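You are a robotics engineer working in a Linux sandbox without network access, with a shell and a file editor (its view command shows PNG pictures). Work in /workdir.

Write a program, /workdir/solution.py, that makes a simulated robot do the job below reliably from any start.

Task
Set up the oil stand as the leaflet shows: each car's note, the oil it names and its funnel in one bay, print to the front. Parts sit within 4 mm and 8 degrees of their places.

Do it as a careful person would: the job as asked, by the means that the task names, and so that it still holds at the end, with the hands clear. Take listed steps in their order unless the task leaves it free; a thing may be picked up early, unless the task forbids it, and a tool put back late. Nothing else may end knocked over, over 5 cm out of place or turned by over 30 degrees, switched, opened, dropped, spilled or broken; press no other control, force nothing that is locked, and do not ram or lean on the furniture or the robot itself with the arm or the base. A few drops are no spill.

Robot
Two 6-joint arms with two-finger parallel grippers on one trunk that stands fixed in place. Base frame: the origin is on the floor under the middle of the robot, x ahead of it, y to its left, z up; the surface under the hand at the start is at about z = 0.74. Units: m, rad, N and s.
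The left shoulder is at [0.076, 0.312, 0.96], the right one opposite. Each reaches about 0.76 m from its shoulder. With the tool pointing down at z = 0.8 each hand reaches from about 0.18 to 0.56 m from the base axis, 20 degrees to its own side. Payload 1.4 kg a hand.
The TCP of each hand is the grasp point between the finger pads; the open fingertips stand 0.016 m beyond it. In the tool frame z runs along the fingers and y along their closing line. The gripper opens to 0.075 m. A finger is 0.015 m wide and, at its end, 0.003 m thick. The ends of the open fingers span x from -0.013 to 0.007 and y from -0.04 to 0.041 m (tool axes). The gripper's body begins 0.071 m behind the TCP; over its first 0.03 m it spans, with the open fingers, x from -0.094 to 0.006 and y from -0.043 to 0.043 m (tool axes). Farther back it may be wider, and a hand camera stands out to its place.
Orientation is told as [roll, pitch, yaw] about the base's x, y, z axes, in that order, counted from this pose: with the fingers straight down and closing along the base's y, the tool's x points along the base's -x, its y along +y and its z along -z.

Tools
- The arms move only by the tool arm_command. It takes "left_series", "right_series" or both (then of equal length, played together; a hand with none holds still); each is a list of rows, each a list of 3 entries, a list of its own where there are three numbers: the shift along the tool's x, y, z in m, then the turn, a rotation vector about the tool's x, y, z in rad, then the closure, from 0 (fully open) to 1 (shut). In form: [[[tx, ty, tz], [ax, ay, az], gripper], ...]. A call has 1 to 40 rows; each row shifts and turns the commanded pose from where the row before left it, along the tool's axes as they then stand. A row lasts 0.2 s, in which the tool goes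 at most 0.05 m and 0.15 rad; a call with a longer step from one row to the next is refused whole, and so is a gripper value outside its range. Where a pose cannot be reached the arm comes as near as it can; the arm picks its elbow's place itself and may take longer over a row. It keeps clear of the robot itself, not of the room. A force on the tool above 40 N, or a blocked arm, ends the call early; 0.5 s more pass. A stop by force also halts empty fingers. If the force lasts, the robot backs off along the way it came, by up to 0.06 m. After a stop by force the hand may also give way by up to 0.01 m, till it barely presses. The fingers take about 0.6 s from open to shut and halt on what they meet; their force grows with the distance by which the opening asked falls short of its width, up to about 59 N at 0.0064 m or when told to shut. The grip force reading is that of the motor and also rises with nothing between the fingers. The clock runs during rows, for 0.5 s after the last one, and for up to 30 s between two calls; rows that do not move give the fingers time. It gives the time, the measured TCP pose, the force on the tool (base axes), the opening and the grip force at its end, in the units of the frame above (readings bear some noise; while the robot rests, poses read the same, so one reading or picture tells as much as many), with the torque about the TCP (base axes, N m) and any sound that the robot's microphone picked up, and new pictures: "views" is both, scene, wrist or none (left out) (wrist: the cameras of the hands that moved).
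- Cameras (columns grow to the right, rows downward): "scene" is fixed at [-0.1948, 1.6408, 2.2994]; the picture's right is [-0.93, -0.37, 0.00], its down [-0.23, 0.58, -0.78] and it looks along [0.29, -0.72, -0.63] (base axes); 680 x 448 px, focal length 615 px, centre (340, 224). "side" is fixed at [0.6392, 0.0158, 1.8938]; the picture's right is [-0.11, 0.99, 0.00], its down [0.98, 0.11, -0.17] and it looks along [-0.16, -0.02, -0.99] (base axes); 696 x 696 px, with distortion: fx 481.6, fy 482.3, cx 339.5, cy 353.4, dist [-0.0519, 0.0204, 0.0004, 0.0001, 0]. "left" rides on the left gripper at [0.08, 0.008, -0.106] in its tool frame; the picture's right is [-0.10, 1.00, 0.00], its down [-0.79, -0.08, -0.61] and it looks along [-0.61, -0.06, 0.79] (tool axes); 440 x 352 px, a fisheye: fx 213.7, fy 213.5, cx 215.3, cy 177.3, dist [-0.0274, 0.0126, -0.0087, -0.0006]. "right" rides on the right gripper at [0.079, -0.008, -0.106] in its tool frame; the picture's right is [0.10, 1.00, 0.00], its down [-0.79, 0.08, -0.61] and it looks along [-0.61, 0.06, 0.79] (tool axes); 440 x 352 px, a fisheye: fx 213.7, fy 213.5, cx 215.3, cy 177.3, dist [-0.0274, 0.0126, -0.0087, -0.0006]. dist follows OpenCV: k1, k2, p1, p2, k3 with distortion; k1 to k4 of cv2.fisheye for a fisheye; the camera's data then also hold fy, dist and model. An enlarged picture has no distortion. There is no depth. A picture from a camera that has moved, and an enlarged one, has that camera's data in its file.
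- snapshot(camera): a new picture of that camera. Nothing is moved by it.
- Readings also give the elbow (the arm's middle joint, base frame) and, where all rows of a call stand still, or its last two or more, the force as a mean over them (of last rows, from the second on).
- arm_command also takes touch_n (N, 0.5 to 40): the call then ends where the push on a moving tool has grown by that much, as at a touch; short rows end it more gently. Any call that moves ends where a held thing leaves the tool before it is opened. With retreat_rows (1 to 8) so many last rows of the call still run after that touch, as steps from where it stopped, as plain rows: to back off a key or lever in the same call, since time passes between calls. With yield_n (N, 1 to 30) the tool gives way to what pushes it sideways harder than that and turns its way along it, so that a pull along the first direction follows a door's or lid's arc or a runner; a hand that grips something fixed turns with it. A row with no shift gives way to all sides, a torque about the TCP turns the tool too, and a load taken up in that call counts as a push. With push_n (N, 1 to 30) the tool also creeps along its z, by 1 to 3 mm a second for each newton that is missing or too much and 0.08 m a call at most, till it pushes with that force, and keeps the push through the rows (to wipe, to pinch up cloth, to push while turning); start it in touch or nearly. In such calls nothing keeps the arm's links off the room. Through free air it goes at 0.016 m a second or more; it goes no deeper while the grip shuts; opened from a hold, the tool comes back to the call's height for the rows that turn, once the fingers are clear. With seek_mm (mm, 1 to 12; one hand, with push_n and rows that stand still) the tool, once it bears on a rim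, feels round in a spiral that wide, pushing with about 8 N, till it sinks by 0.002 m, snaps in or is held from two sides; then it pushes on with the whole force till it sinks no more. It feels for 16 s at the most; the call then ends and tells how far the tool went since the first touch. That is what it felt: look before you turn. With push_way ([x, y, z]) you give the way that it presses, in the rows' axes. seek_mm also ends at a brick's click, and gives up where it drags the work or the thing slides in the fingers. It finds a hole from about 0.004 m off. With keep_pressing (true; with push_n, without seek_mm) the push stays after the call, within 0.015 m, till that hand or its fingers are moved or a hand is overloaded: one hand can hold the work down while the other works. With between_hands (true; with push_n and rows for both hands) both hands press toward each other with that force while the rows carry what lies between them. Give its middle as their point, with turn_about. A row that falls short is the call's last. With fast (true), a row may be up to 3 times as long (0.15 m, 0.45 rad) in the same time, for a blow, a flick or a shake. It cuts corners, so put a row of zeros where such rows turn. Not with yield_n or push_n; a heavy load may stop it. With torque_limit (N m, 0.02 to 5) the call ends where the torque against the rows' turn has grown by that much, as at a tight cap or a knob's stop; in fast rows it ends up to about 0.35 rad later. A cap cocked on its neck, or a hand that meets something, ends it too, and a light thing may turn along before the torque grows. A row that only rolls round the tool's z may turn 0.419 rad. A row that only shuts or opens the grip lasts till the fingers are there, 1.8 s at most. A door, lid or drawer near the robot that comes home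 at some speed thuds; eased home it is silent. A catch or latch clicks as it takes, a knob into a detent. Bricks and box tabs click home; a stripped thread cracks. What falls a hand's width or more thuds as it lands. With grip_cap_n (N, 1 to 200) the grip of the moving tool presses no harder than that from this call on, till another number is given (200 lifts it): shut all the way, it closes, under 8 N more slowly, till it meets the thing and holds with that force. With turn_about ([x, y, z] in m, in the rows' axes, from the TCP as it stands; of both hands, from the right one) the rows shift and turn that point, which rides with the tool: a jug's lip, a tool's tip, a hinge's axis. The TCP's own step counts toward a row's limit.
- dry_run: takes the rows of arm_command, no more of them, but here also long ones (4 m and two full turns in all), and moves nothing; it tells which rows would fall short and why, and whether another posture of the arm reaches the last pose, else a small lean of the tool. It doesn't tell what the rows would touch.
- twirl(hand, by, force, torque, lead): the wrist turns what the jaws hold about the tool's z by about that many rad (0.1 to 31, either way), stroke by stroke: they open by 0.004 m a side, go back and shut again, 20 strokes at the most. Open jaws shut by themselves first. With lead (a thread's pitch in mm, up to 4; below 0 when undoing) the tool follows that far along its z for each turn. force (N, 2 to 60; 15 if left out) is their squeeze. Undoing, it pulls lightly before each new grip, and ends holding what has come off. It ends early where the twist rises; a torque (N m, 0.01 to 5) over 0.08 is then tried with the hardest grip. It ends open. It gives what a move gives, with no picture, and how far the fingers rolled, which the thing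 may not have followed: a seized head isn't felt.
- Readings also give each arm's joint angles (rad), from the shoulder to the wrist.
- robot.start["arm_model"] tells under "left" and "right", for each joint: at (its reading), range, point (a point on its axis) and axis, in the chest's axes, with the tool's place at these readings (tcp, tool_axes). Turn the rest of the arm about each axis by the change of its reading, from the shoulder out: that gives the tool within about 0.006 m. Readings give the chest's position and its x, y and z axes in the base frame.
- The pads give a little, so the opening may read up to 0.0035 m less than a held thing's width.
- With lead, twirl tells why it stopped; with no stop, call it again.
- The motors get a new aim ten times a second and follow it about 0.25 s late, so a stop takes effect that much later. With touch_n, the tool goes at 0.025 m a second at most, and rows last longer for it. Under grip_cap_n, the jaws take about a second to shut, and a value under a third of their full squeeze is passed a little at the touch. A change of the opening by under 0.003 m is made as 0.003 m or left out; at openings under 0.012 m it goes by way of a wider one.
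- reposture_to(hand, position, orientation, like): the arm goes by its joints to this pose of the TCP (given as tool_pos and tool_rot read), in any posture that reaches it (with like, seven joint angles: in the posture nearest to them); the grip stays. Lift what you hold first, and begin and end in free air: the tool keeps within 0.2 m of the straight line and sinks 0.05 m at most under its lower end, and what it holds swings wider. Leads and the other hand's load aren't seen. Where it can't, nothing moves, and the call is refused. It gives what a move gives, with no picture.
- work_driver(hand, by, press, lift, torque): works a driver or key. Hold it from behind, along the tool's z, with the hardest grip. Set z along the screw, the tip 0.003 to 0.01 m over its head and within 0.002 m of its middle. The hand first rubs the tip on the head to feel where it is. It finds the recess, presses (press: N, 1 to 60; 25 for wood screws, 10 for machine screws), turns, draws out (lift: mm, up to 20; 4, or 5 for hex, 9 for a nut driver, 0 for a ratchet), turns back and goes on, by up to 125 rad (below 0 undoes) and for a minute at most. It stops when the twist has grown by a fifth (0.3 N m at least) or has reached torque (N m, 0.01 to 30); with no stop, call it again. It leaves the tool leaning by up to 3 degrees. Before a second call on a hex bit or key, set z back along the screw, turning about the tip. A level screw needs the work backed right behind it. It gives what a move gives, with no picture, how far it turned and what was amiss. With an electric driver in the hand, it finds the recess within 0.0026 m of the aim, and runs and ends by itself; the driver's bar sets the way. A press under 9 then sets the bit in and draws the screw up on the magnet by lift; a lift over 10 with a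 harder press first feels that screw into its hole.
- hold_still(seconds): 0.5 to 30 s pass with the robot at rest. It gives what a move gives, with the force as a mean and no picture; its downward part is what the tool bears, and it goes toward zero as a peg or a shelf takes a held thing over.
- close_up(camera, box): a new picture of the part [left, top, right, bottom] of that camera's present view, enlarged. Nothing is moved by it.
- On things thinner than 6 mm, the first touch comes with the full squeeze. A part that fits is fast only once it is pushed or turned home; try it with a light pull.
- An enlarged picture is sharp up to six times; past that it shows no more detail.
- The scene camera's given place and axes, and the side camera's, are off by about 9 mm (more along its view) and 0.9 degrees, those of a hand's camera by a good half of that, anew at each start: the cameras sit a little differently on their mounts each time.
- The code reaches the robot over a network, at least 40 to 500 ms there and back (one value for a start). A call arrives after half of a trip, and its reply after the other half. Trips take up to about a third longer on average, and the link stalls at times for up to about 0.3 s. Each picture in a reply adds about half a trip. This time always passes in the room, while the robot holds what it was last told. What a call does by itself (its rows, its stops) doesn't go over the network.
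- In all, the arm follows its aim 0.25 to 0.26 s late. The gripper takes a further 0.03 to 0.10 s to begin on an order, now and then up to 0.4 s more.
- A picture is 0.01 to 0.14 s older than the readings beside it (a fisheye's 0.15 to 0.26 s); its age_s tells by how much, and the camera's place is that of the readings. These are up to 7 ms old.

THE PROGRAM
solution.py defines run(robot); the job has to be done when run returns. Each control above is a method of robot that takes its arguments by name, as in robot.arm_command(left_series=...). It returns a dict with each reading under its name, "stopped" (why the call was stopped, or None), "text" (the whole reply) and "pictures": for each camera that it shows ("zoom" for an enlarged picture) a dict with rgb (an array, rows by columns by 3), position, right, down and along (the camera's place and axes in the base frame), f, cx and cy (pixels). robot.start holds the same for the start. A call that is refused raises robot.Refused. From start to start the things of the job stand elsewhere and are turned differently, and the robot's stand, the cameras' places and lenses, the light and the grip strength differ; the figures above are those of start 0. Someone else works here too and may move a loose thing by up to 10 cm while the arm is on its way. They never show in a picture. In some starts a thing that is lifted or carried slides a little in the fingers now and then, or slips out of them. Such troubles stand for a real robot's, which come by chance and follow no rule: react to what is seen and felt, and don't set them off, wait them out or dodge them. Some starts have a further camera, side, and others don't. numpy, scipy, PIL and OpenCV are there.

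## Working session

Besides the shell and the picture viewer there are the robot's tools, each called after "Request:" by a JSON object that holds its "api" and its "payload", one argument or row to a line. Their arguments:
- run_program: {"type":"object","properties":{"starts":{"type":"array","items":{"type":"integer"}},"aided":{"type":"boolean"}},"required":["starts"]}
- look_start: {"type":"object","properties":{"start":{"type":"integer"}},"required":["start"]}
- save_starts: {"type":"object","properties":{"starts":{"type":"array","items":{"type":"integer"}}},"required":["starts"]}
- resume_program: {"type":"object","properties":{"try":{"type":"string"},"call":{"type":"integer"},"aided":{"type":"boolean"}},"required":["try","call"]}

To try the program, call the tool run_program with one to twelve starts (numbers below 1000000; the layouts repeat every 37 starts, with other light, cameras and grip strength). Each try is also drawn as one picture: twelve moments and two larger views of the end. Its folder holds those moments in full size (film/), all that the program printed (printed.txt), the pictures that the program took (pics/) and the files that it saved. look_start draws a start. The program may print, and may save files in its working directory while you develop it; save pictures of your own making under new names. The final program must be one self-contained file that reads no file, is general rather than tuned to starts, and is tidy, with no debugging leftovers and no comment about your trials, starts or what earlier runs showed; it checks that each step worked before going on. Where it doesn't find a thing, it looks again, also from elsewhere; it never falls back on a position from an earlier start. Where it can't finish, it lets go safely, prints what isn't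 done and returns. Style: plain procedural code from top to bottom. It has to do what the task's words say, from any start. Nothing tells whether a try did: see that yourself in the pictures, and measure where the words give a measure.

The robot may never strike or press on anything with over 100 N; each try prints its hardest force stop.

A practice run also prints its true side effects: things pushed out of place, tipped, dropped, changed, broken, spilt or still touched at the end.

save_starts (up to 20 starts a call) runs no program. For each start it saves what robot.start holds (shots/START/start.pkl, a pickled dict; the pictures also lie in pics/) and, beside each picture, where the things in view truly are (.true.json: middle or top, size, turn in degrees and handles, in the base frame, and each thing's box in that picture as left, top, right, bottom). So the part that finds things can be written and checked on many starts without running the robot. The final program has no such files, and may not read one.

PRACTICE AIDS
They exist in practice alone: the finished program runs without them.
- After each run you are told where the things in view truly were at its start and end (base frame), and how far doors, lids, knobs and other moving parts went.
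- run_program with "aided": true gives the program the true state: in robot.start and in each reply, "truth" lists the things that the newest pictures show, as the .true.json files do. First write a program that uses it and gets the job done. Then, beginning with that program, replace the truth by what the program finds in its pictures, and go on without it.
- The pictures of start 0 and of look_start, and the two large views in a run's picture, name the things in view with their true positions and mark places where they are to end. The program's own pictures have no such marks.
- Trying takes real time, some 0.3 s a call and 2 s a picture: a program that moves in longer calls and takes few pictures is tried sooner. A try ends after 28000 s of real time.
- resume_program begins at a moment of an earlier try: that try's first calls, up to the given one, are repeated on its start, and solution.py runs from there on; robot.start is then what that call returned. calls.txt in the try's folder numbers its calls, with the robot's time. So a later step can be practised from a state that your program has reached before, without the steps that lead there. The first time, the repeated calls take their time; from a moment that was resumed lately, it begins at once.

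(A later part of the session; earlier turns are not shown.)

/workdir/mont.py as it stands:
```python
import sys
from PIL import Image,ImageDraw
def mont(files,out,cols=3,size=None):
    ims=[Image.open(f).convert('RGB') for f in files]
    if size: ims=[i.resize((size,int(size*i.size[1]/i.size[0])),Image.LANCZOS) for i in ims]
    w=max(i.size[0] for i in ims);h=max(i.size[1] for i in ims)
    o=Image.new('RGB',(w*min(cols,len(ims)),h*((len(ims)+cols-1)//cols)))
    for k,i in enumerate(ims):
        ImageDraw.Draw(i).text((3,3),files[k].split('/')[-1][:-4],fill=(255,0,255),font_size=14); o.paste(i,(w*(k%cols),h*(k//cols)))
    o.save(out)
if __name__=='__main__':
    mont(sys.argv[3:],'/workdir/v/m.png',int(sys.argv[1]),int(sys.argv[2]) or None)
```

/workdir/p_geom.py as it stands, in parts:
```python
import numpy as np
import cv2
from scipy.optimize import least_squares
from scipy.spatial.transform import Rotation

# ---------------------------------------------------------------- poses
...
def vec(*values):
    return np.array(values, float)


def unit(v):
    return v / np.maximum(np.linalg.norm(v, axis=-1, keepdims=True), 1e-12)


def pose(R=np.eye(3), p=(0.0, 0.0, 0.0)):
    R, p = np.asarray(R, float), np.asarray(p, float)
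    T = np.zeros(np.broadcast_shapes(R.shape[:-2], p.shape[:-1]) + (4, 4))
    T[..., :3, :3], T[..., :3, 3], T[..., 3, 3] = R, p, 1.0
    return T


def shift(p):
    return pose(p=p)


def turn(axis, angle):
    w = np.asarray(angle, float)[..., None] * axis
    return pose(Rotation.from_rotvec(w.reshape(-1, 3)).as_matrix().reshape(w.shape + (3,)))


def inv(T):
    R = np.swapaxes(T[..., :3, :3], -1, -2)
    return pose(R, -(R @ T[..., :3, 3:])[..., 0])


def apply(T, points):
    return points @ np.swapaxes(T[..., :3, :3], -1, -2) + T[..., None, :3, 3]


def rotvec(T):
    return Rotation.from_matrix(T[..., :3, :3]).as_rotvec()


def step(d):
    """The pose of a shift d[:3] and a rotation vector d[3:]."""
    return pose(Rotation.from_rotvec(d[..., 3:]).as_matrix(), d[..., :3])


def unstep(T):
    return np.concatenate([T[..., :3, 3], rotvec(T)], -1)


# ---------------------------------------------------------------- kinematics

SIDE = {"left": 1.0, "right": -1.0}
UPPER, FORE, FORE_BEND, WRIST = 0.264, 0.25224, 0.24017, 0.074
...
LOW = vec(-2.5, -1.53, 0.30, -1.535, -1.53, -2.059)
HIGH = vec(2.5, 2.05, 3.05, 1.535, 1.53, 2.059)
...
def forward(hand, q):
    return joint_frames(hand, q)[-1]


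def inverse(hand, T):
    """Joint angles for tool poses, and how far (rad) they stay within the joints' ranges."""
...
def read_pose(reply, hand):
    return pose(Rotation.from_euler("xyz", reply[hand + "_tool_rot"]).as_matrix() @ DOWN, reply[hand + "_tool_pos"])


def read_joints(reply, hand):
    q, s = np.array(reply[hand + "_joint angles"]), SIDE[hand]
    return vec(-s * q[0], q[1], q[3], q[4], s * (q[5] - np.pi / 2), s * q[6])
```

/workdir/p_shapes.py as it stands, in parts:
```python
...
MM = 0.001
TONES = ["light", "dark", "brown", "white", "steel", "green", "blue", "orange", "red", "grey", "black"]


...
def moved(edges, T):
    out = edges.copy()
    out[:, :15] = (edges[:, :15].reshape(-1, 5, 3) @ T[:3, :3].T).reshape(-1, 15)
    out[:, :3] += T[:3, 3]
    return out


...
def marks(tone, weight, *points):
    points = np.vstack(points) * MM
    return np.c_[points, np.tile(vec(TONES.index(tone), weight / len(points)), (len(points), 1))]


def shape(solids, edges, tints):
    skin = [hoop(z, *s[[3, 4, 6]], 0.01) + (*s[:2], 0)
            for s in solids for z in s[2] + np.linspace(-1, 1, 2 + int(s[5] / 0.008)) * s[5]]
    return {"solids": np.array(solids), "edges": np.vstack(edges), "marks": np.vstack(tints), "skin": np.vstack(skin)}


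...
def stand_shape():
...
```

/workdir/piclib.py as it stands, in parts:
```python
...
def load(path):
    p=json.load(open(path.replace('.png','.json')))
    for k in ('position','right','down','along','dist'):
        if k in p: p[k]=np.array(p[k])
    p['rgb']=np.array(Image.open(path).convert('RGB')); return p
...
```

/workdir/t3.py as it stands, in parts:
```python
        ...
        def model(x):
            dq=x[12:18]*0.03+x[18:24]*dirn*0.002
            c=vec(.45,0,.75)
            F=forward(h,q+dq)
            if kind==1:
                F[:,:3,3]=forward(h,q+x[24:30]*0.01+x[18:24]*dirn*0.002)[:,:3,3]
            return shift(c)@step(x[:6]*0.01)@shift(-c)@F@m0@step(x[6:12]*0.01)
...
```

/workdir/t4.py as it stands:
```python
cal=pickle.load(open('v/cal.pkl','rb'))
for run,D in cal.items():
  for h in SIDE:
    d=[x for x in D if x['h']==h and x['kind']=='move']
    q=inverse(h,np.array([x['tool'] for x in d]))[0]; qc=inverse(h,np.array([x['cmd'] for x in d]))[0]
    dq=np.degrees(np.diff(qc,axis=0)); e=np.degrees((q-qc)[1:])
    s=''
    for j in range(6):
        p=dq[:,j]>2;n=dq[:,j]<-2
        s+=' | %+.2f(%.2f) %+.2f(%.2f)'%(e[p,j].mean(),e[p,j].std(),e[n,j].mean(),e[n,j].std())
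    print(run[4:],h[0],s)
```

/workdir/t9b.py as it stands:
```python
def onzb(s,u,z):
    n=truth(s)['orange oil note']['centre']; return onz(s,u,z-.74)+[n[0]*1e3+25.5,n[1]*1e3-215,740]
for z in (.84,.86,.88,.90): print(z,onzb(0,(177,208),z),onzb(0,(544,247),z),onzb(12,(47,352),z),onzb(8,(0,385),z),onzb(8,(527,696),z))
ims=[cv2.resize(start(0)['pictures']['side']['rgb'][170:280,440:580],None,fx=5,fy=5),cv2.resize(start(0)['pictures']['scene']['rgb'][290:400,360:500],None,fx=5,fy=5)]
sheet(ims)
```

View /workdir/start0/pics/000_side.png

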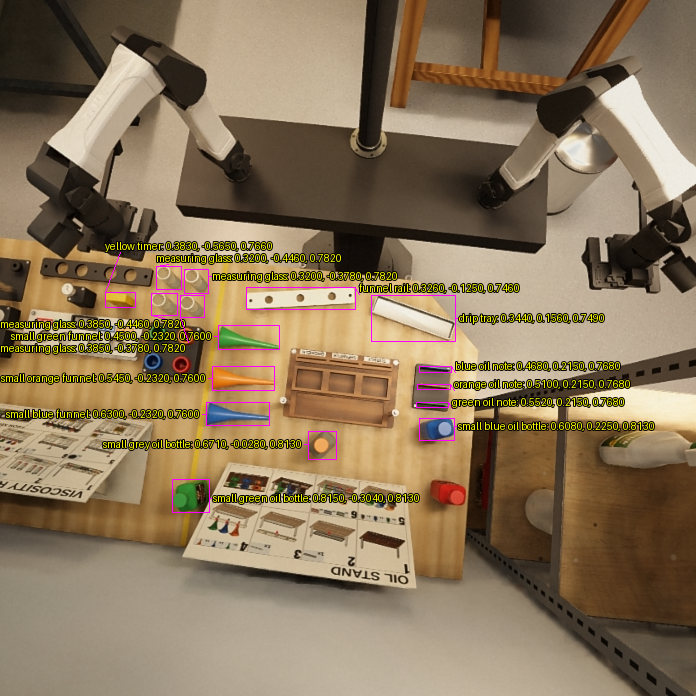

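View /workdir/start0/pics/000_scene.png

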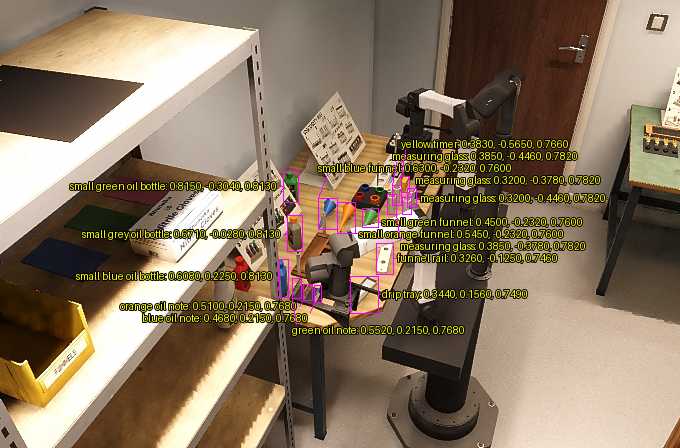

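```bash
cd /workdir && for f in t1.py t3.py t4.py t7.py t9b.py; do echo "#### $f"; tail -n +14 $f | head -70; done; cat ex5.py | head -50; ls runs runs/007_start2 runs/007_start2/pics | head -60
```

```text
#### t1.py
    P,uv,n,t=seen_edges(pic,ST,T,[])
    l=cv2.GaussianBlur(tone_map(pic,'light'),(0,0),1.2); sg=np.where(t==1,-1,1)
    g=np.dstack([cv2.Sobel(l,-1,1,0),cv2.Sobel(l,-1,0,1)])/8*pic['free'][...,None]
    a=np.arange(-0.14,0.141,0.008*214/pic['f']*1.2)
    W=np.stack(np.meshgrid(a,a,[-0.05,0,0.05]),-1).reshape(-1,3)
    C=pic['T']; Pc=apply(inv(C),P[::2])
    U=to_pixels(pic,Pc@Rotation.from_rotvec(W).as_matrix().transpose(0,2,1))
    sc=np.clip(-(sample(g,U)*n[::2]).sum(-1)*sg[::2],-0.1,0.2).mean(1)
    res=[]
    for k in range(4):
        i=sc.argmax(); T1=C@step(np.r_[0,0,0,W[i]])@inv(C)@T
        sc[np.linalg.norm(W[:,:2]-W[i,:2],axis=1)<0.02]=-9
        res.append(fit([pic],ST,T1,vec(.02,.02,.02,.08,.08,.08),about=C,reaches=(6,5,4,3,3,2,2)))
    return max(res,key=lambda r:r[1])
if __name__=='__main__':
  out={}
  for run in ('007_start2','007_start6','007_start27'):
    L=pickle.load(open(f'runs/{run}/log.pkl','rb')); n={t['name']:t for t in L[0][2]['truth']}['orange oil note']['centre']
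    T=shift([n[0]+0.02,n[1]-0.215,0.74]); ims=[]; out[run]=[]
    for l in L:
        if not l[1] or l[1][-1] not in('cal','calzoom'): continue
        h=l[1][0]; p=list(l[2]['pictures'].values())[0]; pic=prep(p,given(p))
        if l[0]=='move': r=l[2]
        T1,met,cnt,H=register(pic,T); C=T@inv(T1)@pic['T']
        d=unstep(inv(pic['T'])@C)
        if run=='007_start2': print(h,l[0],'%.2f'%met,cnt,d[:3]*1e3,np.degrees(d[3:]))
        out[run].append(dict(h=h,kind=l[0],q=read_joints(r,h),tool=read_pose(r,h),cam0=pic['T'],cam=C,met=met,H=H,cmd=l[1][1] if l[0]=='move' else None))
        ims.append(draw(pic,[(ST,T1,(0,255,0))],1.2))
    if run=='007_start2': sheet(ims[:12],4)
  pickle.dump(out,open('v/cal.pkl','wb'))
#### t3.py
    for name,q in qs.items():
      for kind in (0,1):
        def model(x):
            dq=x[12:18]*0.03+x[18:24]*dirn*0.002
            c=vec(.45,0,.75)
            F=forward(h,q+dq)
            if kind==1:
                F[:,:3,3]=forward(h,q+x[24:30]*0.01+x[18:24]*dirn*0.002)[:,:3,3]
            return shift(c)@step(x[:6]*0.01)@shift(-c)@F@m0@step(x[6:12]*0.01)
        def res(x):
            e=unstep(inv(cam)@model(x))
            return np.r_[(W@e[...,None]).ravel(),x*0.7]
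        r=least_squares(res,np.zeros(30),loss='cauchy',f_scale=2)
        M=model(r.x)
        tip=inv(m0)
        e=(M@tip)[:,:3,3]-(cam@tip)[:,:3,3]; er=unstep(inv(cam)@M)[:,3:]
        print('  ',name,kind,'cost %.0f'%r.cost,'tip med',np.median(np.abs(e),0)*1.48e3,'rot',np.degrees(np.median(np.abs(er),0)*1.48),'base',r.x[:3]*10,'off',np.degrees(r.x[12:18]*.03), np.degrees(r.x[24:30]*.01) if kind else '')
    bad=np.linalg.norm(e,axis=1)>0.004
    print('   bad',np.nonzero(bad)[0],e[bad]*1e3,[round(d[i]['met'],2) for i in np.nonzero(bad)[0]], 'met med',np.median([x['met'] for x in d]))
#### t4.py
#### t7.py
        M=shift(c)@step(x[:6]*sb)@shift(-c)@forward(h,q+x[12:18]*.04+x[18:]*dirn*.002)@m0@step(x[6:12]*sm)
        return np.r_[(W@unstep(inv(cam)@M)[...,None]).ravel(),x*0.7]
    r=least_squares(res,np.zeros(24),loss='cauchy',f_scale=2); cov=np.linalg.inv(r.jac.T@r.jac)
    print(run,h,'nominal',m0[:3,3]*1e3,'mount',r.x[6:12]*sm*1e3,'sd',np.sqrt(np.diag(cov))[6:12]*sm*1e3)
    pics=[]
    for l in L:
        if l[1] and l[1][0]==h and l[1][-1] in('fing','fingzoom'):
            p=list(l[2]['pictures'].values())[0]
            if l[0]=='move': w=l[2][h+'_gripper_width']; full=p
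            pics.append(dict(p,w=w,rel=inv(given(full))@given(p),kind=l[0]))
    out.append(dict(run=run,h=h,m0=m0,mount=m0@step(r.x[6:12]*sm),pics=pics))
pickle.dump(out,open('v/fing.pkl','wb'))
FING=vec((16,-5,7,2.5),(5,-13,7,5),(-5,-20,8,7),(-20,-32,9,12),(-35,-48,10,19),(-48,-92,11,26),(-65,-94,12,28))
ims=[]
for o in (out[0],out[5]):
    for p in o['pics'][2:]:
        pic=dict(p,T=o['mount']@p['rel']); im=cv2.resize(np.clip((p['rgb']/255.)**.6*255,0,255).astype('u1'),None,fx=1.2,fy=1.2)
        for s in (-1,1):
            for xi in (1,2):
                for t in (0,1):
                    P=np.c_[FING[:,xi],s*(p['w']*500+t*FING[:,3]),FING[:,0]]*MM
                    cv2.polylines(im,[((project(pic,P)+.5)*1.2*16).astype('i4')],False,(255,0,0) if t else (0,255,0),1,cv2.LINE_AA,4)
        ims.append(im)
sheet(ims,4)
#### t9b.py
def run(robot):
    setup(robot)
    h='right'
    G=tool([0.47,-0.05,0.96],yaw=70,tilt=30,az=20)
    goj(h,G)
    q0=inverse(h,G)[0]; print(np.degrees(q0))
    def rd(r): return np.degrees((inverse(h,read_pose(r,h))[0]+read_joints(r,h))/2-q0)
    np.set_printoptions(precision=2)
    for a in list(np.arange(0.15,1.3,0.15))+list(np.arange(1.05,-0.7,-0.15)):
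        r=send(h,[forward(h,q0+np.radians(a))],quiet=True)
        print('%.2f'%a,rd(r)-a, r[h+'_contact_force'])
    r=robot.hold_still(seconds=3); print('hold',rd(r)-a)
    for rep in range(3):
        path=[forward(h,q0+np.radians(1.0*(-1)**(k+rep)*(1-k/10))) for k in range(11)]
        r=send(h,path,quiet=True); print('dither',rd(r))
    for rep in range(2):
        path=[forward(h,q0+np.radians(1.0*(-1)**(k//2+rep)*(1-k/16))) for k in range(17)]
        r=send(h,path,quiet=True); print('slow dither',rd(r))
    for rep in range(3):
        r=send(h,[forward(h,q0-np.radians(1.5))]*2+[forward(h,q0-np.radians(a)) for a in (1,.6,.3,0)],quiet=True); print('one side',rd(r))
    for rep in range(2):
        gol(h,shift(0.04*Z)@G,quiet=True)
        for dz in (0.01,0.005,0,-0.005,-0.01,-0.02):
            r=gol(h,shift(dz*Z)@G,step=0.004,quiet=True); print('down',dz,(read_pose(r,h)[:3,3]-S[h+'cmd'][:3,3])*1e3,np.degrees(read_joints(r,h)-inverse(h,S[h+'cmd'])[0]),r[h+'_contact_force'])
    done()
runs:
003_start0
004_start2
005_start17
005_start22
005_start36
005_start8
007_start2
007_start27
007_start6
008_start0
009_start2
009_start6

runs/007_start2:
calls.txt
film
film.png
log.pkl
pics
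printed.txt
solution.py

runs/007_start2/pics:
000_left.json
000_left.png
000_right.json
000_right.png
000_scene.json
000_scene.png
000_side.json
000_side.png
003_right.json
003_right.png
005_right.json
005_right.png
006_right.json
006_right.png
008_right.json
008_right.png
009_zoom.json
009_zoom.png
010_right.json
010_right.png
011_zoom.json
011_zoom.png
012_right.json
012_right.png
014_zoom.json
014_zoom.png
015_right.json
015_right.png
017_right.json
017_right.png
018_zoom.json
018_zoom.png
019_right.json
019_right.png
021_right.json
021_right.png
```

```bash
cd /workdir && python -c "
import glob
from mont import mont
f=sorted(glob.glob('runs/007_start6/pics/*left.png'))[1:25:4]+sorted(glob.glob('runs/007_start6/pics/*right.png'))[1:25:4]
mont(f,'v/m.png',4)
"; cat shots/0/pics/000_side.true.json | head -c 2500
```

```text
{"time_s": 0.0, "things": [{"name": "drip tray", "centre": [0.344, 0.156, 0.749], "size": [0.205, 0.049, 0.018], "yaw": -104.0, "tilt": 0, "foot_top_z": [0.74, 0.758], "box": [371, 295, 455, 341]}, {"name": "funnel rail", "centre": [0.326, -0.125, 0.746], "size": [0.266, 0.04, 0.012], "yaw": -81.0, "tilt": 0, "foot_top_z": [0.74, 0.752], "box": [246, 287, 355, 309]}, {"name": "orange oil note", "centre": [0.51, 0.215, 0.768], "size": [0.068, 0.002, 0.048], "yaw": -90.0, "tilt": 0, "foot_top_z": [0.744, 0.792], "box": [417, 384, 450, 389]}, {"name": "small grey oil bottle", "centre": [0.671, -0.028, 0.813], "size": [0.058, 0.042, 0.146], "yaw": 142.0, "tilt": 0, "foot_top_z": [0.74, 0.886], "box": [308, 431, 336, 459]}, {"name": "small orange funnel", "centre": [0.545, -0.232, 0.76], "size": [0.066, 0.056, 0.142], "yaw": 33.0, "tilt": 81, "foot_top_z": [0.71, 0.81], "box": [212, 366, 274, 390]}, {"name": "blue oil note", "centre": [0.468, 0.215, 0.768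], "size": [0.068, 0.002, 0.048], "yaw": -90.0, "tilt": 0, "foot_top_z": [0.744, 0.792], "box": [419, 366, 451, 372]}, {"name": "small blue oil bottle", "centre": [0.608, 0.225, 0.813], "size": [0.058, 0.042, 0.146], "yaw": 108.0, "tilt": 0, "foot_top_z": [0.74, 0.886], "box": [419, 418, 454, 440]}, {"name": "small blue funnel", "centre": [0.63, -0.232, 0.76], "size": [0.066, 0.056, 0.142], "yaw": 33.0, "tilt": 81, "foot_top_z": [0.71, 0.81], "box": [206, 402, 269, 425]}, {"name": "green oil note", "centre": [0.552, 0.215, 0.768], "size": [0.068, 0.002, 0.048], "yaw": -90.0, "tilt": 0, "foot_top_z": [0.744, 0.792], "box": [416, 402, 448, 407]}, {"name": "small green oil bottle", "centre": [0.815, -0.304, 0.813], "size": [0.058, 0.042, 0.146], "yaw": -165.0, "tilt": 0, "foot_top_z": [0.74, 0.886], "box": [172, 479, 209, 512]}, {"name": "small green funnel", "centre": [0.45, -0.232, 0.76], "size": [0.066, 0.056, 0.142], "yaw": 147.0, "tilt": 81, "foot_top_z": [0.71, 0.81], "box": [218, 325, 279, 349]}, {"name": "measuring glass", "centre": [0.32, -0.446, 0.782], "size": [0.032, 0.032, 0.084], "yaw": -90.0, "tilt": 0, "foot_top_z": [0.74, 0.824], "box": [156, 266, 181, 289]}, {"name": "measuring glass", "centre": [0.32, -0.378, 0.782], "size": [0.032, 0.032, 0.084], "yaw": -90.0, "tilt": 0, "foot_top_z": [0.74, 0.824], "box": [184, 269, 208, 293]}, {"name": "measuring glass", "centre": [0.385, -0.446, 0.782], "size": [0.032, 0.032, 0.084], "yaw": -90.0, "tilt": 0, "foot_top_z": [0.74, 0.824], "box": [151, 293, 177
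```

View /workdir/v/m.png

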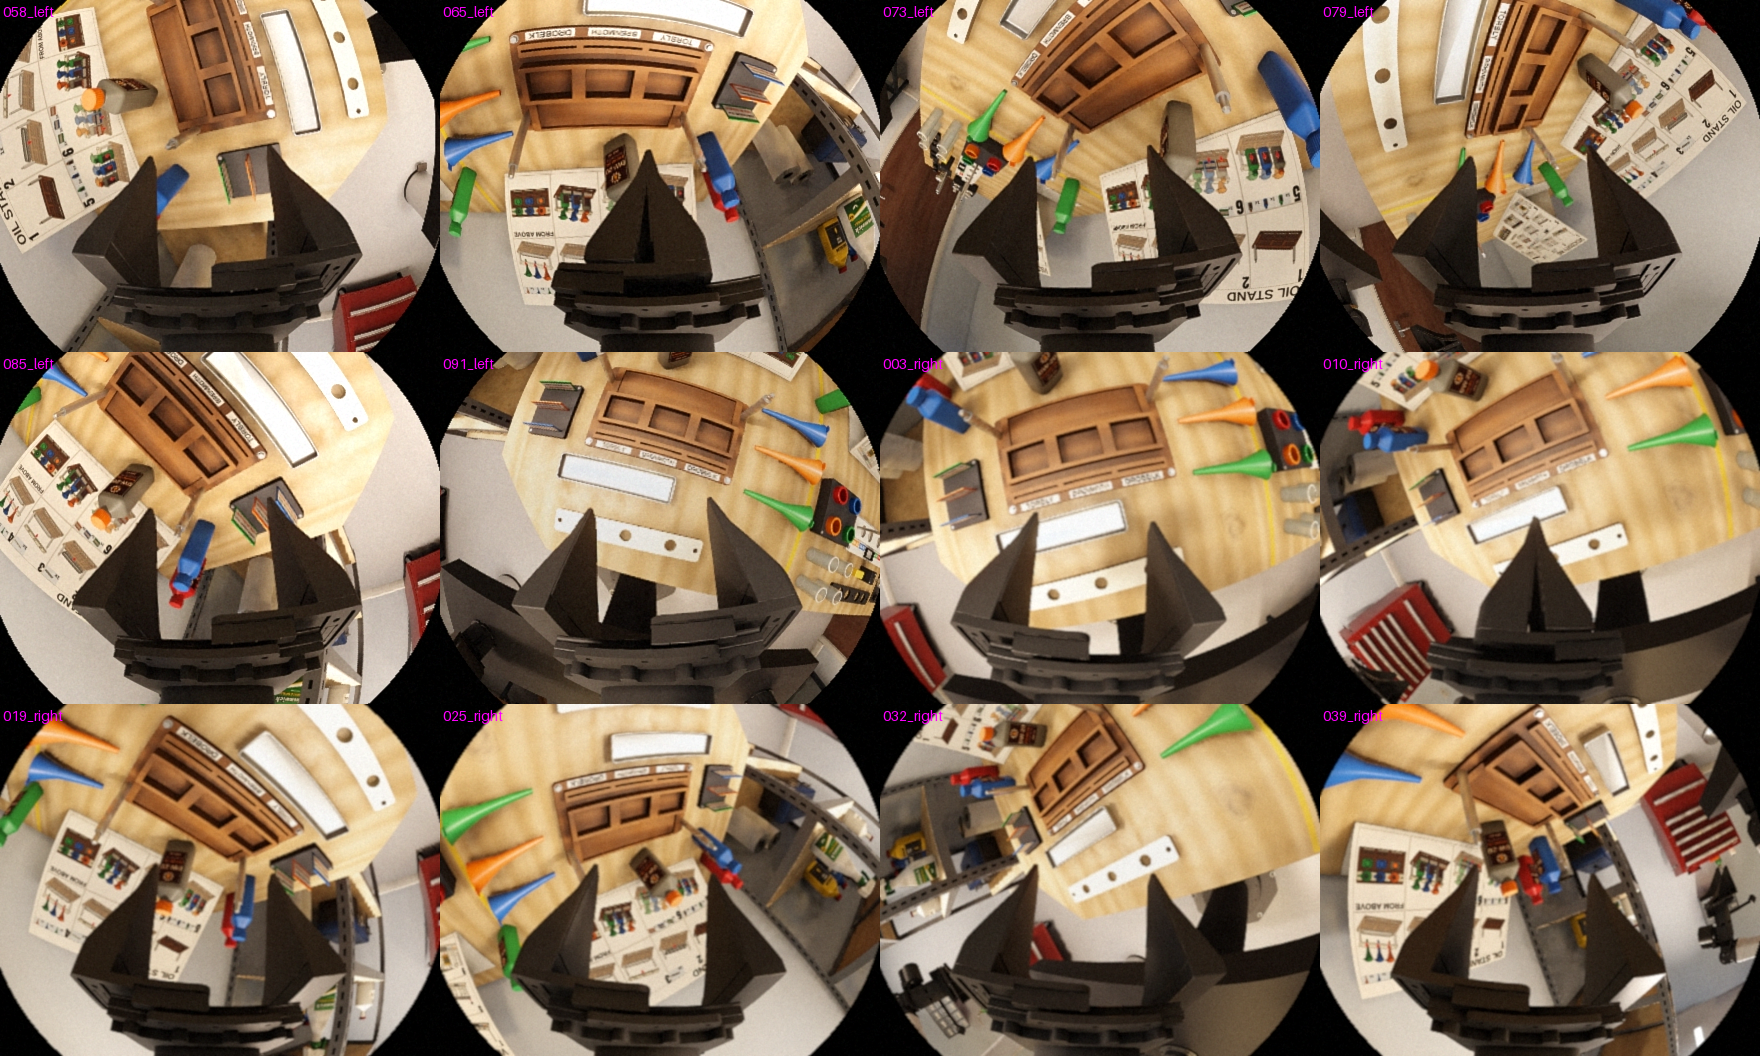

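```bash
cd /workdir && python - <<'E'
s=open('p_geom.py').read()
s=s.replace('''import numpy as np
import cv2
from scipy.optimize import least_squares
from scipy.spatial.transform import Rotation
''','''from types import SimpleNamespace

import cv2
import numpy as np
from scipy.sparse.csgraph import dijkstra
from scipy.spatial.transform import Rotation

RANDOM = np.random.default_rng(1)
''')
s=s.replace('''def turn(axis, angle):
    w = np.asarray(angle, float)[..., None] * axis
    return pose(Rotation.from_rotvec(w.reshape(-1, 3)).as_matrix().reshape(w.shape + (3,)))
''','''def spin(w):
    return pose(Rotation.from_rotvec(w.reshape(-1, 3)).as_matrix().reshape(w.shape + (3,)))


def turn(axis, angle):
    return spin(np.asarray(angle, float)[..., None] * axis)
''')
s=s.replace('''    return Rotation.from_matrix(T[..., :3, :3]).as_rotvec()
''','''    return Rotation.from_matrix(T[..., :3, :3].reshape(-1, 3, 3)).as_rotvec().reshape(T.shape[:-2] + (3,))
''')
s=s.replace('''    return pose(Rotation.from_rotvec(d[..., 3:]).as_matrix(), d[..., :3])
''','''    return pose(spin(d[..., 3:])[..., :3, :3], d[..., :3])
''')
s=s.replace('''

# ---------------------------------------------------------------- kinematics''','''

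def apart(A, B):
    """Distance and angle between poses."""
    d = unstep(inv(A) @ B)
    return np.linalg.norm(d[..., :3], axis=-1), np.linalg.norm(d[..., 3:], axis=-1)


def mesh(*axes):
    """Every combination of the given values, one array for each axis."""
    return [a.ravel() for a in np.meshgrid(*[np.asarray(a, float) for a in axes], indexing="ij")]


# ---------------------------------------------------------------- kinematics''')
open('p_geom.py','w').write(s)
s=open('p_shapes.py').read()
s=s.replace('''TONES = ["light", "dark", "brown", "white", "steel", "green", "blue", "orange", "red", "grey", "black"]
''','''
# A tone is the least of some ramps over a colour's redness, blueness and brightness (logarithms,
# reckoned against the bench) and a constant. It is about 0 on the bench and 1 on the thing.
RAMPS = {
    "light": [(0, 0, 2.9, 0)],
    "dark": [(0, 0, -2.9, 0)],
    "brown": [(5, 0, 0, 0), (0, 0, -2.5, 0)],
    "white": [(0, 3.7, 0, 0), (0, 0, 2.9, 1), (5, 0, 0, 2.5)],
    "steel": [(0, 3.7, 0, 0), (5, 0, 0, 2.5)],
    "green": [(-4, -2, 0, 0), (-4, 0, 0, 0)],
    "blue": [(-2, 2, 0, -0.6)],
    "orange": [(2.5, -2.5, 0, 0), (3, 0, 3, 1.2)],
    "red": [(2, 0, 0, -0.8)],
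    "grey": [(-3, 5, 0, 0.2), (0, 0, -3, 0), (5, 0, 0, 2)],
    "black": [(0, 0, -1.2, -0.3), (-5, 0, 0, 2)],
}
TONES = list(RAMPS)
''')
s+='''

# ---------------------------------------------------------------- the hand

# Sections of a finger in the tool's frame: z, back edge, thickness, gap of the back edge off the pad.
FINGER = vec((13.7, -5.3, 2.54, 0), (6.7, -11, 3.92, 0.05), (-1.3, -18.05, 5.34, 0.22), (-11.3, -27.15, 7.02, 0.76),
             (-23.3, -37.9, 11.74, 1.5), (-35.3, -49.1, 16.91, 2.28), (-45.3, -66, 21, 2), (-50, -94, 26, 2),
             (-66, -94, 26, 2)) * MM
FINGER_FRONT, FINGER_TIP, OPENING = 0.0074, 0.016, 0.075


def finger_sections(heights):
    return np.array([np.interp(-heights, -FINGER[:, 0], column) for column in FINGER.T[1:]])


def finger_shape(width):
    """The outlines of the fingers as the hand's camera sees them."""
    z = np.linspace(0.013, -0.035, 25)
    back, thick, gap = finger_sections(z)
    edges, tints = [], []
    for side in (-1, 1):
        for x, y, way in ((FINGER_FRONT + 0 * z, thick, side * Y), (back, gap, -side * Y)):
            V = np.c_[x, side * (width / 2 + y), z]
            edges.append(np.c_[(V[1:] + V[:-1]) / 2, unit(V[1:] - V[:-1]),
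                               np.tile([*way, *X, 0, 0, 0, TONES.index("black")], (len(z) - 1, 1))])
            tints += [marks("black", 0.2, (V[3::2] - 0.0015 * way) / MM), marks("black", -0.2, (V[::2] + 0.003 * way) / MM)]
        tints += [marks("black", weight, [(1, side * (width / 2 + 0.001) / MM, z)]) for weight, z in ((0.1, 12), (-0.1, 22))]
    return {"edges": np.vstack(edges), "marks": np.vstack(tints)}


def hand_hulls(width):
    """Sets of points whose convex hulls cover the hand."""
    z = np.r_[FINGER_TIP, FINGER[:, 0]]
    back, thick, _ = finger_sections(z)
    hulls = [np.array([(x, side * (width / 2 + y), z[j]) for j in (i, i + 1)
                       for x in (FINGER_FRONT, back[j]) for y in (0, thick[j])])
             for side in (-1, 1) for i in range(len(z) - 1)]
    return hulls + [np.c_[tuple(mesh((-0.094, -0.04, 0.01), np.linspace(-0.05, 0.05, 5), (-0.06, -0.1, -0.14)))]]


def hand_balls(width):
    """Balls (middle, radius) that fill the hand. They are a little larger the farther back they lie."""
    z = vec(14.7, 10, 5, 0, -6, -13, -21, -31, -43, -56) * MM
    balls = [(x, side * (width + thick) / 2, height, thick / 2 + 0.05 * (FINGER_TIP - height))
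             for height, back, thick, _ in zip(z, *finger_sections(z)) for side in (-1, 1)
             for x in np.linspace(back + thick / 2, FINGER_FRONT - thick / 2, 5)]
    body = np.c_[tuple(mesh(np.linspace(-82, -6, 5), np.linspace(-32, 32, 4), [-78], [20]))]
    rest = vec((-44, 0, -105, 36), (-44, 0, -135, 36), (0, 0, -112, 22), (28, 0, -120, 22), (55, 0, -122, 24), (82, 0, -112, 30))
    return np.vstack([balls, body * MM, rest * MM])
'''
open('p_shapes.py','w').write(s)
E
cat > p_vision.py <<'E'


# ---------------------------------------------------------------- pictures

TONE_TABLE = np.array([(ramps * 3)[:3] for ramps in RAMPS.values()], np.float32)


def to_pixels(pic, v):
    """Pixels of points given in a hand camera's frame."""
    r = np.maximum(np.hypot(v[..., 0], v[..., 1]), 1e-9)
    angle = np.arctan2(r, v[..., 2])
    a, k = np.minimum(angle, 1.3) ** 2, pic.dist
    scale = angle * (1 + a * (k[0] + a * (k[1] + a * (k[2] + a * k[3])))) / r
    return np.stack([v[..., i] * scale * pic.focal[i] + pic.centre[i] for i in (0, 1)], -1)


def project(pic, points):
    return to_pixels(pic, (points - pic.T[:3, 3]) @ pic.T[:3, :3])


def sample(image, uv):
    flat = uv.reshape(-1, uv.shape[-2], 2).astype(np.float32)
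    parts = [cv2.remap(image, flat[i:i + 30000], None, cv2.INTER_LINEAR) for i in range(0, len(flat), 30000)]
    return np.concatenate(parts).reshape(uv.shape[:-1] + image.shape[2:]).astype(np.float32)


def tone_of(pic, colours, tones):
    """How much each colour is of the tone beside it."""
    r, g, b = np.moveaxis(np.log(colours / pic.bench + 0.05), -1, 0)
    return np.minimum.reduce([(r - g) * ramp[..., 0] + (b - g) * ramp[..., 1] + g * ramp[..., 2] + ramp[..., 3]
                              for ramp in np.moveaxis(TONE_TABLE[tones.astype(int)], -2, 0)])


def new_picture(raw):
    """A picture with its lens. Its `free` pixels are those that show the room."""
    rgb = cv2.GaussianBlur(np.asarray(raw["rgb"], np.uint8), (0, 0), 0.7)
    pic = SimpleNamespace(rgb=rgb, dist=[float(k) for k in raw["dist"]], focal=(raw["f"], raw["fy"]),
                          centre=(raw["cx"] - 0.5, raw["cy"] - 0.5), free=np.zeros(rgb.shape[:2], np.uint8))
    v, u = np.indices(pic.free.shape)
    pic.free[2:-2, 2:-2] = (np.hypot(u - raw["cx"], v - raw["cy"]) < 1.04 * raw["f"])[2:-2, 2:-2]
    return pic


def blot(pic, hulls):
    """The picture without what these hulls of points cover."""
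    cover = np.zeros_like(pic.free)
    for points in hulls:
        cv2.fillConvexPoly(cover, cv2.convexHull(np.round(project(pic, points)).astype(np.int32)), 1)
    return SimpleNamespace(**{**vars(pic), "free": pic.free * (1 - cv2.dilate(cover, np.ones((7, 7), np.uint8)))})


def blocked(points, eye, bodies, grow=0.0):
    """Which points lie, seen from the eye, behind one of the bodies (pairs of pose and solids)."""
    hidden = np.zeros(len(points), bool)
    for T, solids in bodies:
        p, e = apply(inv(T), points), apply(inv(T), eye.reshape(-1, 3))
        ray = unit(e - p) + 1e-12
        start = (p + 0.002 * ray)[:, None] - solids[:, :3]
        half = solids[:, 3:6] + grow
        a, b = (-half - start) / ray[:, None], (half - start) / ray[:, None]
        enter, leave = np.minimum(a, b).max(-1), np.maximum(a, b).min(-1)
        hidden |= ((leave > np.maximum(enter, 0)) & (enter < np.linalg.norm(e - p, axis=1)[:, None])).any(1)
    return hidden


def likeness(pics, tints, poses):
    """For each pose, how well the marks agree with the pictures: up to 1, about 0 for no such thing."""
    scores = []
    for some in np.array_split(poses, 1 + len(poses) * len(tints) // 100000):
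        points, total, seen = apply(some, tints[:, :3]).astype(np.float32), 0, 0
        for pic in pics:
            uv = project(pic, points)
            free = sample(pic.free, uv)
            total = total + free * (np.clip(tone_of(pic, sample(pic.rgb, uv), tints[:, 3]), 0, 1) - 0.5)
            seen = seen + free
        scores.append((total / np.maximum(seen, min(len(pics), 2))) @ tints[:, 4])
    return np.concatenate(scores)


def home_in(pics, tints, T, spread, about=None, count=300):
    """The pose near T, within about `spread` in the frame `about`, where the marks agree best."""
    about = T if about is None else about
    own, mean, root = inv(about) @ T, np.zeros(6), np.eye(6)
    for _ in range(7):
        x = mean + RANDOM.normal(size=(count, 6)) @ root
        score = likeness(pics, tints, about @ step(x * spread) @ own) - 0.01 * (x ** 2).sum(1)
        best = x[np.argsort(-score)[:24]]
        mean, root = best.mean(0), np.linalg.cholesky(1.3 * np.cov(best.T) + 1e-4 * np.eye(6)).T
    return about @ step(mean * spread) @ own


def seen_edges(pic, form, T, others):
    """The edges of a shape that a picture should show: points, pixels, outward normals, tones."""
    eye = pic.T[:3, 3]
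    E = form["edges"]
    view = apply(inv(T), eye[None]) - E[:, :3]
    E = moved(E[((E[:, 9:12] * view).sum(1) > 0) & ((E[:, 12:15] * view).sum(1) <= 0)], T)
    plane = np.cross(E[:, 3:6], unit(eye - E[:, :3]))
    uv = project(pic, E[:, :3])
    keep = np.linalg.norm(plane, axis=1) > 0.45
    if keep.any():
        keep &= sample(pic.free, uv[None])[0] > 0
    keep[keep] = ~blocked(E[keep, :3], eye, others, 0.0015)
    if form.get("hides_itself"):
        keep[keep] = ~blocked(E[keep, :3], eye, [(T, form["solids"])], -0.0005)
    E, plane, uv = E[keep], plane[keep], uv[keep]
    normal = unit(project(pic, E[:, :3] + 1e-4 * E[:, 3:6]) - uv)[:, ::-1] * (1, -1)
    outward = plane * np.sign((plane * E[:, 6:9]).sum(1))[:, None]
    normal *= np.sign(((project(pic, E[:, :3] + 1e-4 * outward) - uv) * normal).sum(1))[:, None]
    return E[:, :3], uv, normal, E[:, 15]


def find_edges(pic, uv, normal, tones, reach):
    """Along each normal: how far off the likeliest edge of the right colour is, and how clear it is."""
    t = np.arange(-reach - 2.0, reach + 2.1, 0.5 if reach < 6 else 1.0)
    gap = int(round(1 / (t[1] - t[0])))
    line = uv[:, None] + t[:, None] * normal[:, None]
    side = (normal[:, ::-1] * (1, -1))[:, None]
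    colour = sum(sample(pic.rgb, line + s * side) for s in (-1, 0, 1)) / 3
    tone = tone_of(pic, colour, tones[:, None])
    middle = slice(2 * gap, -2 * gap)
    slope = np.linalg.norm(colour[:, 3 * gap:-gap] - colour[:, gap:-3 * gap], axis=-1)
    clear = np.clip(tone[:, :-4 * gap] - tone[:, 4 * gap:], 0, 1) * np.clip((slope - 3) / 12, 0, 1)
    clear *= sample(pic.free, line[:, middle])
    clear[:, 1:-1] *= (slope[:, 1:-1] >= slope[:, 2:]) & (slope[:, 1:-1] >= slope[:, :-2])
    t = t[middle]
    k = 1 + (clear * np.exp(-(t / reach) ** 2))[:, 1:-1].argmax(1)
    rows = np.arange(len(k))
    a, b, c = slope[rows, k - 1], slope[rows, k], slope[rows, k + 1]
    return t[k] + np.clip(0.5 * (a - c) / np.minimum(a - 2 * b + c, -1e-6), -1, 1) / gap, clear[rows, k]


def fit(pics, form, T, spread, about=None, others=(), reaches=(6, 4, 3, 2, 2)):
    """Lay a shape's edges on those in the pictures. It may move by about `spread` in the frame `about`.

    Gives the pose, the share of its edges that were met, their number, and the information matrix."""
    about = T if about is None else about
    own, x = inv(about) @ T, np.zeros(6)
    for reach in reaches:
        frame, found = about @ step(x * spread), []
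        for pic in pics:
            points, uv, normal, tones = seen_edges(pic, form, frame @ own, others)
            if len(points):
                offset, clear = find_edges(pic, uv, normal, tones, reach)
                found.append((pic, apply(inv(frame), points), uv + offset[:, None] * normal, normal, clear))
        if sum(len(f[1]) for f in found) < 8:
            return SimpleNamespace(T=T, met=0.0, count=0, info=np.zeros((6, 6)))
        clear = np.concatenate([f[4] for f in found])
        for width in (1.0, 0.7, 0.5):
            trials = about @ step((x + np.vstack([np.zeros(6), 1e-3 * np.eye(6)])) * spread)
            miss = np.hstack([((project(pic, apply(trials, points)) - goal) * normal).sum(-1)
                              for pic, points, goal, normal, _ in found])
            J = (miss[1:] - miss[0]).T * 1e3
            weight = clear / (1 + (miss[0] / (width * max(reach - 0.7, 1))) ** 2) ** 2
            weight *= min(1, 80 / max(weight.sum(), 1)) / (0.3 * reach) ** 2
            H = J.T @ (J * weight[:, None])
            x -= np.linalg.solve(H + np.eye(6), J.T @ (weight * miss[0]) + x)
    met = np.minimum(2 * clear, 1) * np.exp(-(miss[0] / 1.2) ** 2)
    return SimpleNamespace(T=about @ step(x * spread) @ own, met=met.mean(), count=len(met), info=H / np.outer(spread, spread))
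E
cat > p_calib.py <<'E'


# ---------------------------------------------------------------- where the hands truly are
# The joint readings are off by some degrees. Every picture of the stand tells where the hand truly
# was, and a model of the arm (place of its base, joint offsets, slack at the tool) is fitted to that.

AHEAD = vec(0.48, 0.0, 0.74)
MODEL_SPREAD = vec(0.08, 0.1, 0.01, 0.005, 0.005, 0.05, 0.02, 0.02, 0.02, 0.055, 0.045, 0.035,
                   0.0007, 0.0007, 0.0007, 0.005, 0.005, 0.005)
MODEL_SLACK = vec(0.0007, 0.0007, 0.0007, 0.003, 0.003, 0.003)
STAND, BENCH_SPOTS = stand_shape(), np.c_[tuple(mesh(np.arange(-0.26, 0.17, 0.01), np.arange(-0.3, 0.3, 0.01), [0]))]


def new_arm(start, hand):
    raw = start["pictures"][hand]
    U, _, V = np.linalg.svd(np.c_[raw["right"], raw["down"], raw["along"]])
    aim = read_pose(start, hand)
    return SimpleNamespace(hand=hand, aim=aim, q=read_joints(start, hand), closure=0.0, width=start[hand + "_gripper_width"],
                           mount=inv(aim) @ pose(U @ V, raw["position"]), lens=None, model=np.zeros(18), sightings=[],
                           bias=np.eye(4), trim=np.zeros(6), held=None)


def base_of(model):
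    return step(model[..., :6]) @ shift(-AHEAD)


def modelled(hand, model, q):
    return base_of(model) @ forward(hand, q + model[..., 6:12]) @ step(model[..., 12:])


def tool_at(arm, q):
    """The tool's true pose at these joint readings."""
    return arm.bias @ modelled(arm.hand, arm.model, q)


def joints_for(arm, T):
    """The readings at which the tool is truly at T, and how far they stay within the joints' ranges."""
    q, room = inverse(arm.hand, inv(arm.bias @ base_of(arm.model)) @ T @ inv(step(arm.model[12:])))
    q = q - arm.model[6:12]
    return q, np.minimum(room, np.minimum(q - LOW, HIGH - q).min(-1))


def refit_model(arm):
    q, seen, root = (np.array(column) for column in zip(*arm.sightings))
    x = arm.model / MODEL_SPREAD
    for width in (30, 10, 5, 4):
        models = (x + np.vstack([np.zeros(18), 1e-3 * np.eye(18)])) * MODEL_SPREAD
        miss = (root @ unstep(inv(seen) @ modelled(arm.hand, models[:, None], q))[..., None])[..., 0]
        miss = (miss / np.sqrt(1 + (miss[0] ** 2).sum(1) / width ** 2)[:, None]).reshape(19, -1)
        J = (miss[1:] - miss[0]).T * 1e3
        x -= np.linalg.solve(J.T @ J + np.eye(18), J.T @ miss[0] + x)
    arm.model = x * MODEL_SPREAD


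def place_picture(arm, pic, tool):
    """Give a picture the tool's pose, and read the bench's colour from it."""
    pic.tool, pic.T = tool, tool @ arm.mount
    uv = project(pic, BENCH_SPOTS[(np.abs(BENCH_SPOTS[:, :2]) > (0.09, 0.14)).any(1)])[None]
    colours = sample(pic.rgb, uv)[sample(pic.free, uv) > 0]
    if len(colours) > 30:
        arm.bench = np.maximum(np.median(colours, 0), 10)
    pic.bench = arm.bench


def fit_mount(arm, pic):
    """Correct the camera's place on the hand by the outlines of the fingers. Tells whether they were seen."""
    form, spread = finger_shape(arm.width), vec(0.005, 0.005, 0.005, 0.008, 0.008, 0.008)
    T = home_in([pic], form["marks"], pic.tool, spread, pic.T, 600)
    found = fit([pic], form, T, spread, T @ inv(pic.tool) @ pic.T, reaches=(5, 4, 3, 2, 2, 2))
    if found.met > 0.6:
        arm.mount = inv(found.T) @ pic.T
    return found.met > 0.6


def sight_stand(arm, pic, others):
    """Find the stand in a picture, and let the arm's model learn from it."""
    def trial(T, spread, reaches):
        found = fit([pic], STAND, T, spread, pic.tool, others, reaches)
        return found if found.count > 40 else SimpleNamespace(met=0.0)
    near, far = vec(0.004, 0.004, 0.004, 0.02, 0.02, 0.02), vec(0.012, 0.012, 0.012, 0.06, 0.06, 0.06)
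    found = trial(np.eye(4), near, (6, 4, 3, 2, 2))
    if len(arm.sightings) < 4:
        wide = vec(0.06, 0.08, 0.01, 0.04, 0.04, 0.1) * (0.3 if arm.sightings else 1)
        for _ in range(3):
            T = home_in([pic], STAND["marks"], np.eye(4), wide, count=1000)
            found = max(found, trial(T, far, (8, 6, 5, 4, 3, 3, 2, 2)), key=lambda f: f.met)
    pic.met = found.met
    if found.met > 0.42:
        pic.seen = inv(found.T) @ pic.tool
        pic.info = np.linalg.inv(np.linalg.inv(found.info + 1e-3 * np.eye(6)) + np.diag(MODEL_SLACK ** 2))
        arm.sightings.append((pic.q, pic.seen, np.linalg.cholesky(pic.info).T))
        refit_model(arm)


def best_tool(arm, pic):
    """Where the tool was for a picture, by the arm's model and the stand in that picture together."""
    tool = modelled(arm.hand, arm.model, pic.q)
    if pic.seen is None:
        return tool
    return tool @ step(MODEL_SLACK ** 2 * (pic.info @ unstep(inv(tool) @ pic.seen)))
E
cat > t_dev.py <<'E'
import pickle,glob,json,time,sys
from PIL import Image
np.set_printoptions(precision=2,suppress=True,linewidth=170)
def draw(pic,items=(),scale=2,others=(),mask=False,pts=(),gamma=1):
    im=cv2.resize(pic.rgb,None,fx=scale,fy=scale,interpolation=cv2.INTER_CUBIC)
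    if gamma!=1: im=((im/255.)**gamma*255).astype('u1')
    if mask:
        m=cv2.resize(pic.free,im.shape[1::-1],interpolation=cv2.INTER_NEAREST); im[m==0,2]=np.maximum(im[m==0,2],110)
    def dots(uv,col,r=13):
        for u in uv: cv2.circle(im,tuple(np.round(((u+.5)*scale-.5)*16).astype(int).tolist()),r,col,-1,cv2.LINE_AA,4)
    for form,T,col in items: dots(seen_edges(pic,form,T,others)[1],col)
    for P,col in pts: dots(project(pic,P),col,20)
    return im
def label(im,t):
    cv2.putText(im,t,(3,14),0,0.45,(0,0,0),3);cv2.putText(im,t,(3,14),0,0.45,(255,255,0),1); return im
def sheet(ims,cols=2,out='v/a.png'):
    h=max(i.shape[0] for i in ims);w=max(i.shape[1] for i in ims); cols=min(cols,len(ims))
    o=np.zeros((h*((len(ims)+cols-1)//cols),w*cols,3),'u1')
    for k,i in enumerate(ims): o[h*(k//cols):,w*(k%cols):][:i.shape[0],:i.shape[1]]=i
    Image.fromarray(o).save('/workdir/'+out)
def mmdeg(T):
    d=unstep(T); return np.concatenate([d[...,:3]*1e3,np.degrees(d[...,3:])],-1)
E
cat > t1.py <<'E'
ims=[]
for run in ('007_start2','007_start6','007_start27'):
  L=pickle.load(open(f'runs/{run}/log.pkl','rb')); st=L[0][2]
  for h in ('left','right'):
    arm=new_arm(st,h); m0=arm.mount; ok=False; out=[]; t0=time.time()
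    for l in L:
        if l[0]!='move' or l[1][-1]!='cal' or l[1][0]!=h: continue
        r=l[2]; arm.q=read_joints(r,h); arm.width=r[h+'_gripper_width']
        pic=new_picture(r['pictures'][h]); pic.q=arm.q; pic.seen=None
        place_picture(arm,pic,tool_at(arm,arm.q))
        if arm.width>0.07 and len(out)<4:
            arm.mount=m0; place_picture(arm,pic,tool_at(arm,arm.q)); ok=fit_mount(arm,pic); print('  mount',ok,mmdeg(inv(m0)@arm.mount))
        place_picture(arm,pic,tool_at(arm,arm.q)); raw=pic
        pic=blot(pic,[apply(pic.tool,p) for p in hand_hulls(arm.width)]); pred=pic.tool
        sight_stand(arm,pic,[]); place_picture(arm,pic,best_tool(arm,pic))
        out.append((pic.met,*apart(pred,pic.tool)))
        if len(out) in(1,3): ims.append(draw(pic,[(STAND,np.eye(4),(0,255,0))],1,mask=True))
    out=np.array(out); print(run,h,'t %.1f'%(time.time()-t0),'\n met',out[:,0],'\n mm',(out[:,1]*1e3).round(1),'\n deg',np.degrees(out[:,2]).round(1))
sheet(ims,4)
E
cat > mk <<'E'
#!/bin/bash
cd /workdir
parts=$(ls p_geom.py p_shapes.py p_vision.py p_calib.py p_plan.py p_move.py p_find.py p_job.py 2>/dev/null)
if [ "$1" = sol ]; then shift; cat $parts "$@" > solution.py; python -m py_compile solution.py
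else t=$1; shift; cat $parts t_dev.py $t > t_run_$$.py; OMP_NUM_THREADS=1 OPENBLAS_NUM_THREADS=1 python t_run_$$.py "$@"; rm t_run_$$.py; fi
E
chmod +x mk; ./mk t1.py
```

```text
Traceback (most recent call last):
  File "/workdir/t_run_2886.py", line 7, in <module>
    AHEAD = vec(0.48, 0.0, 0.74)
            ^^^
NameError: name 'vec' is not defined
```

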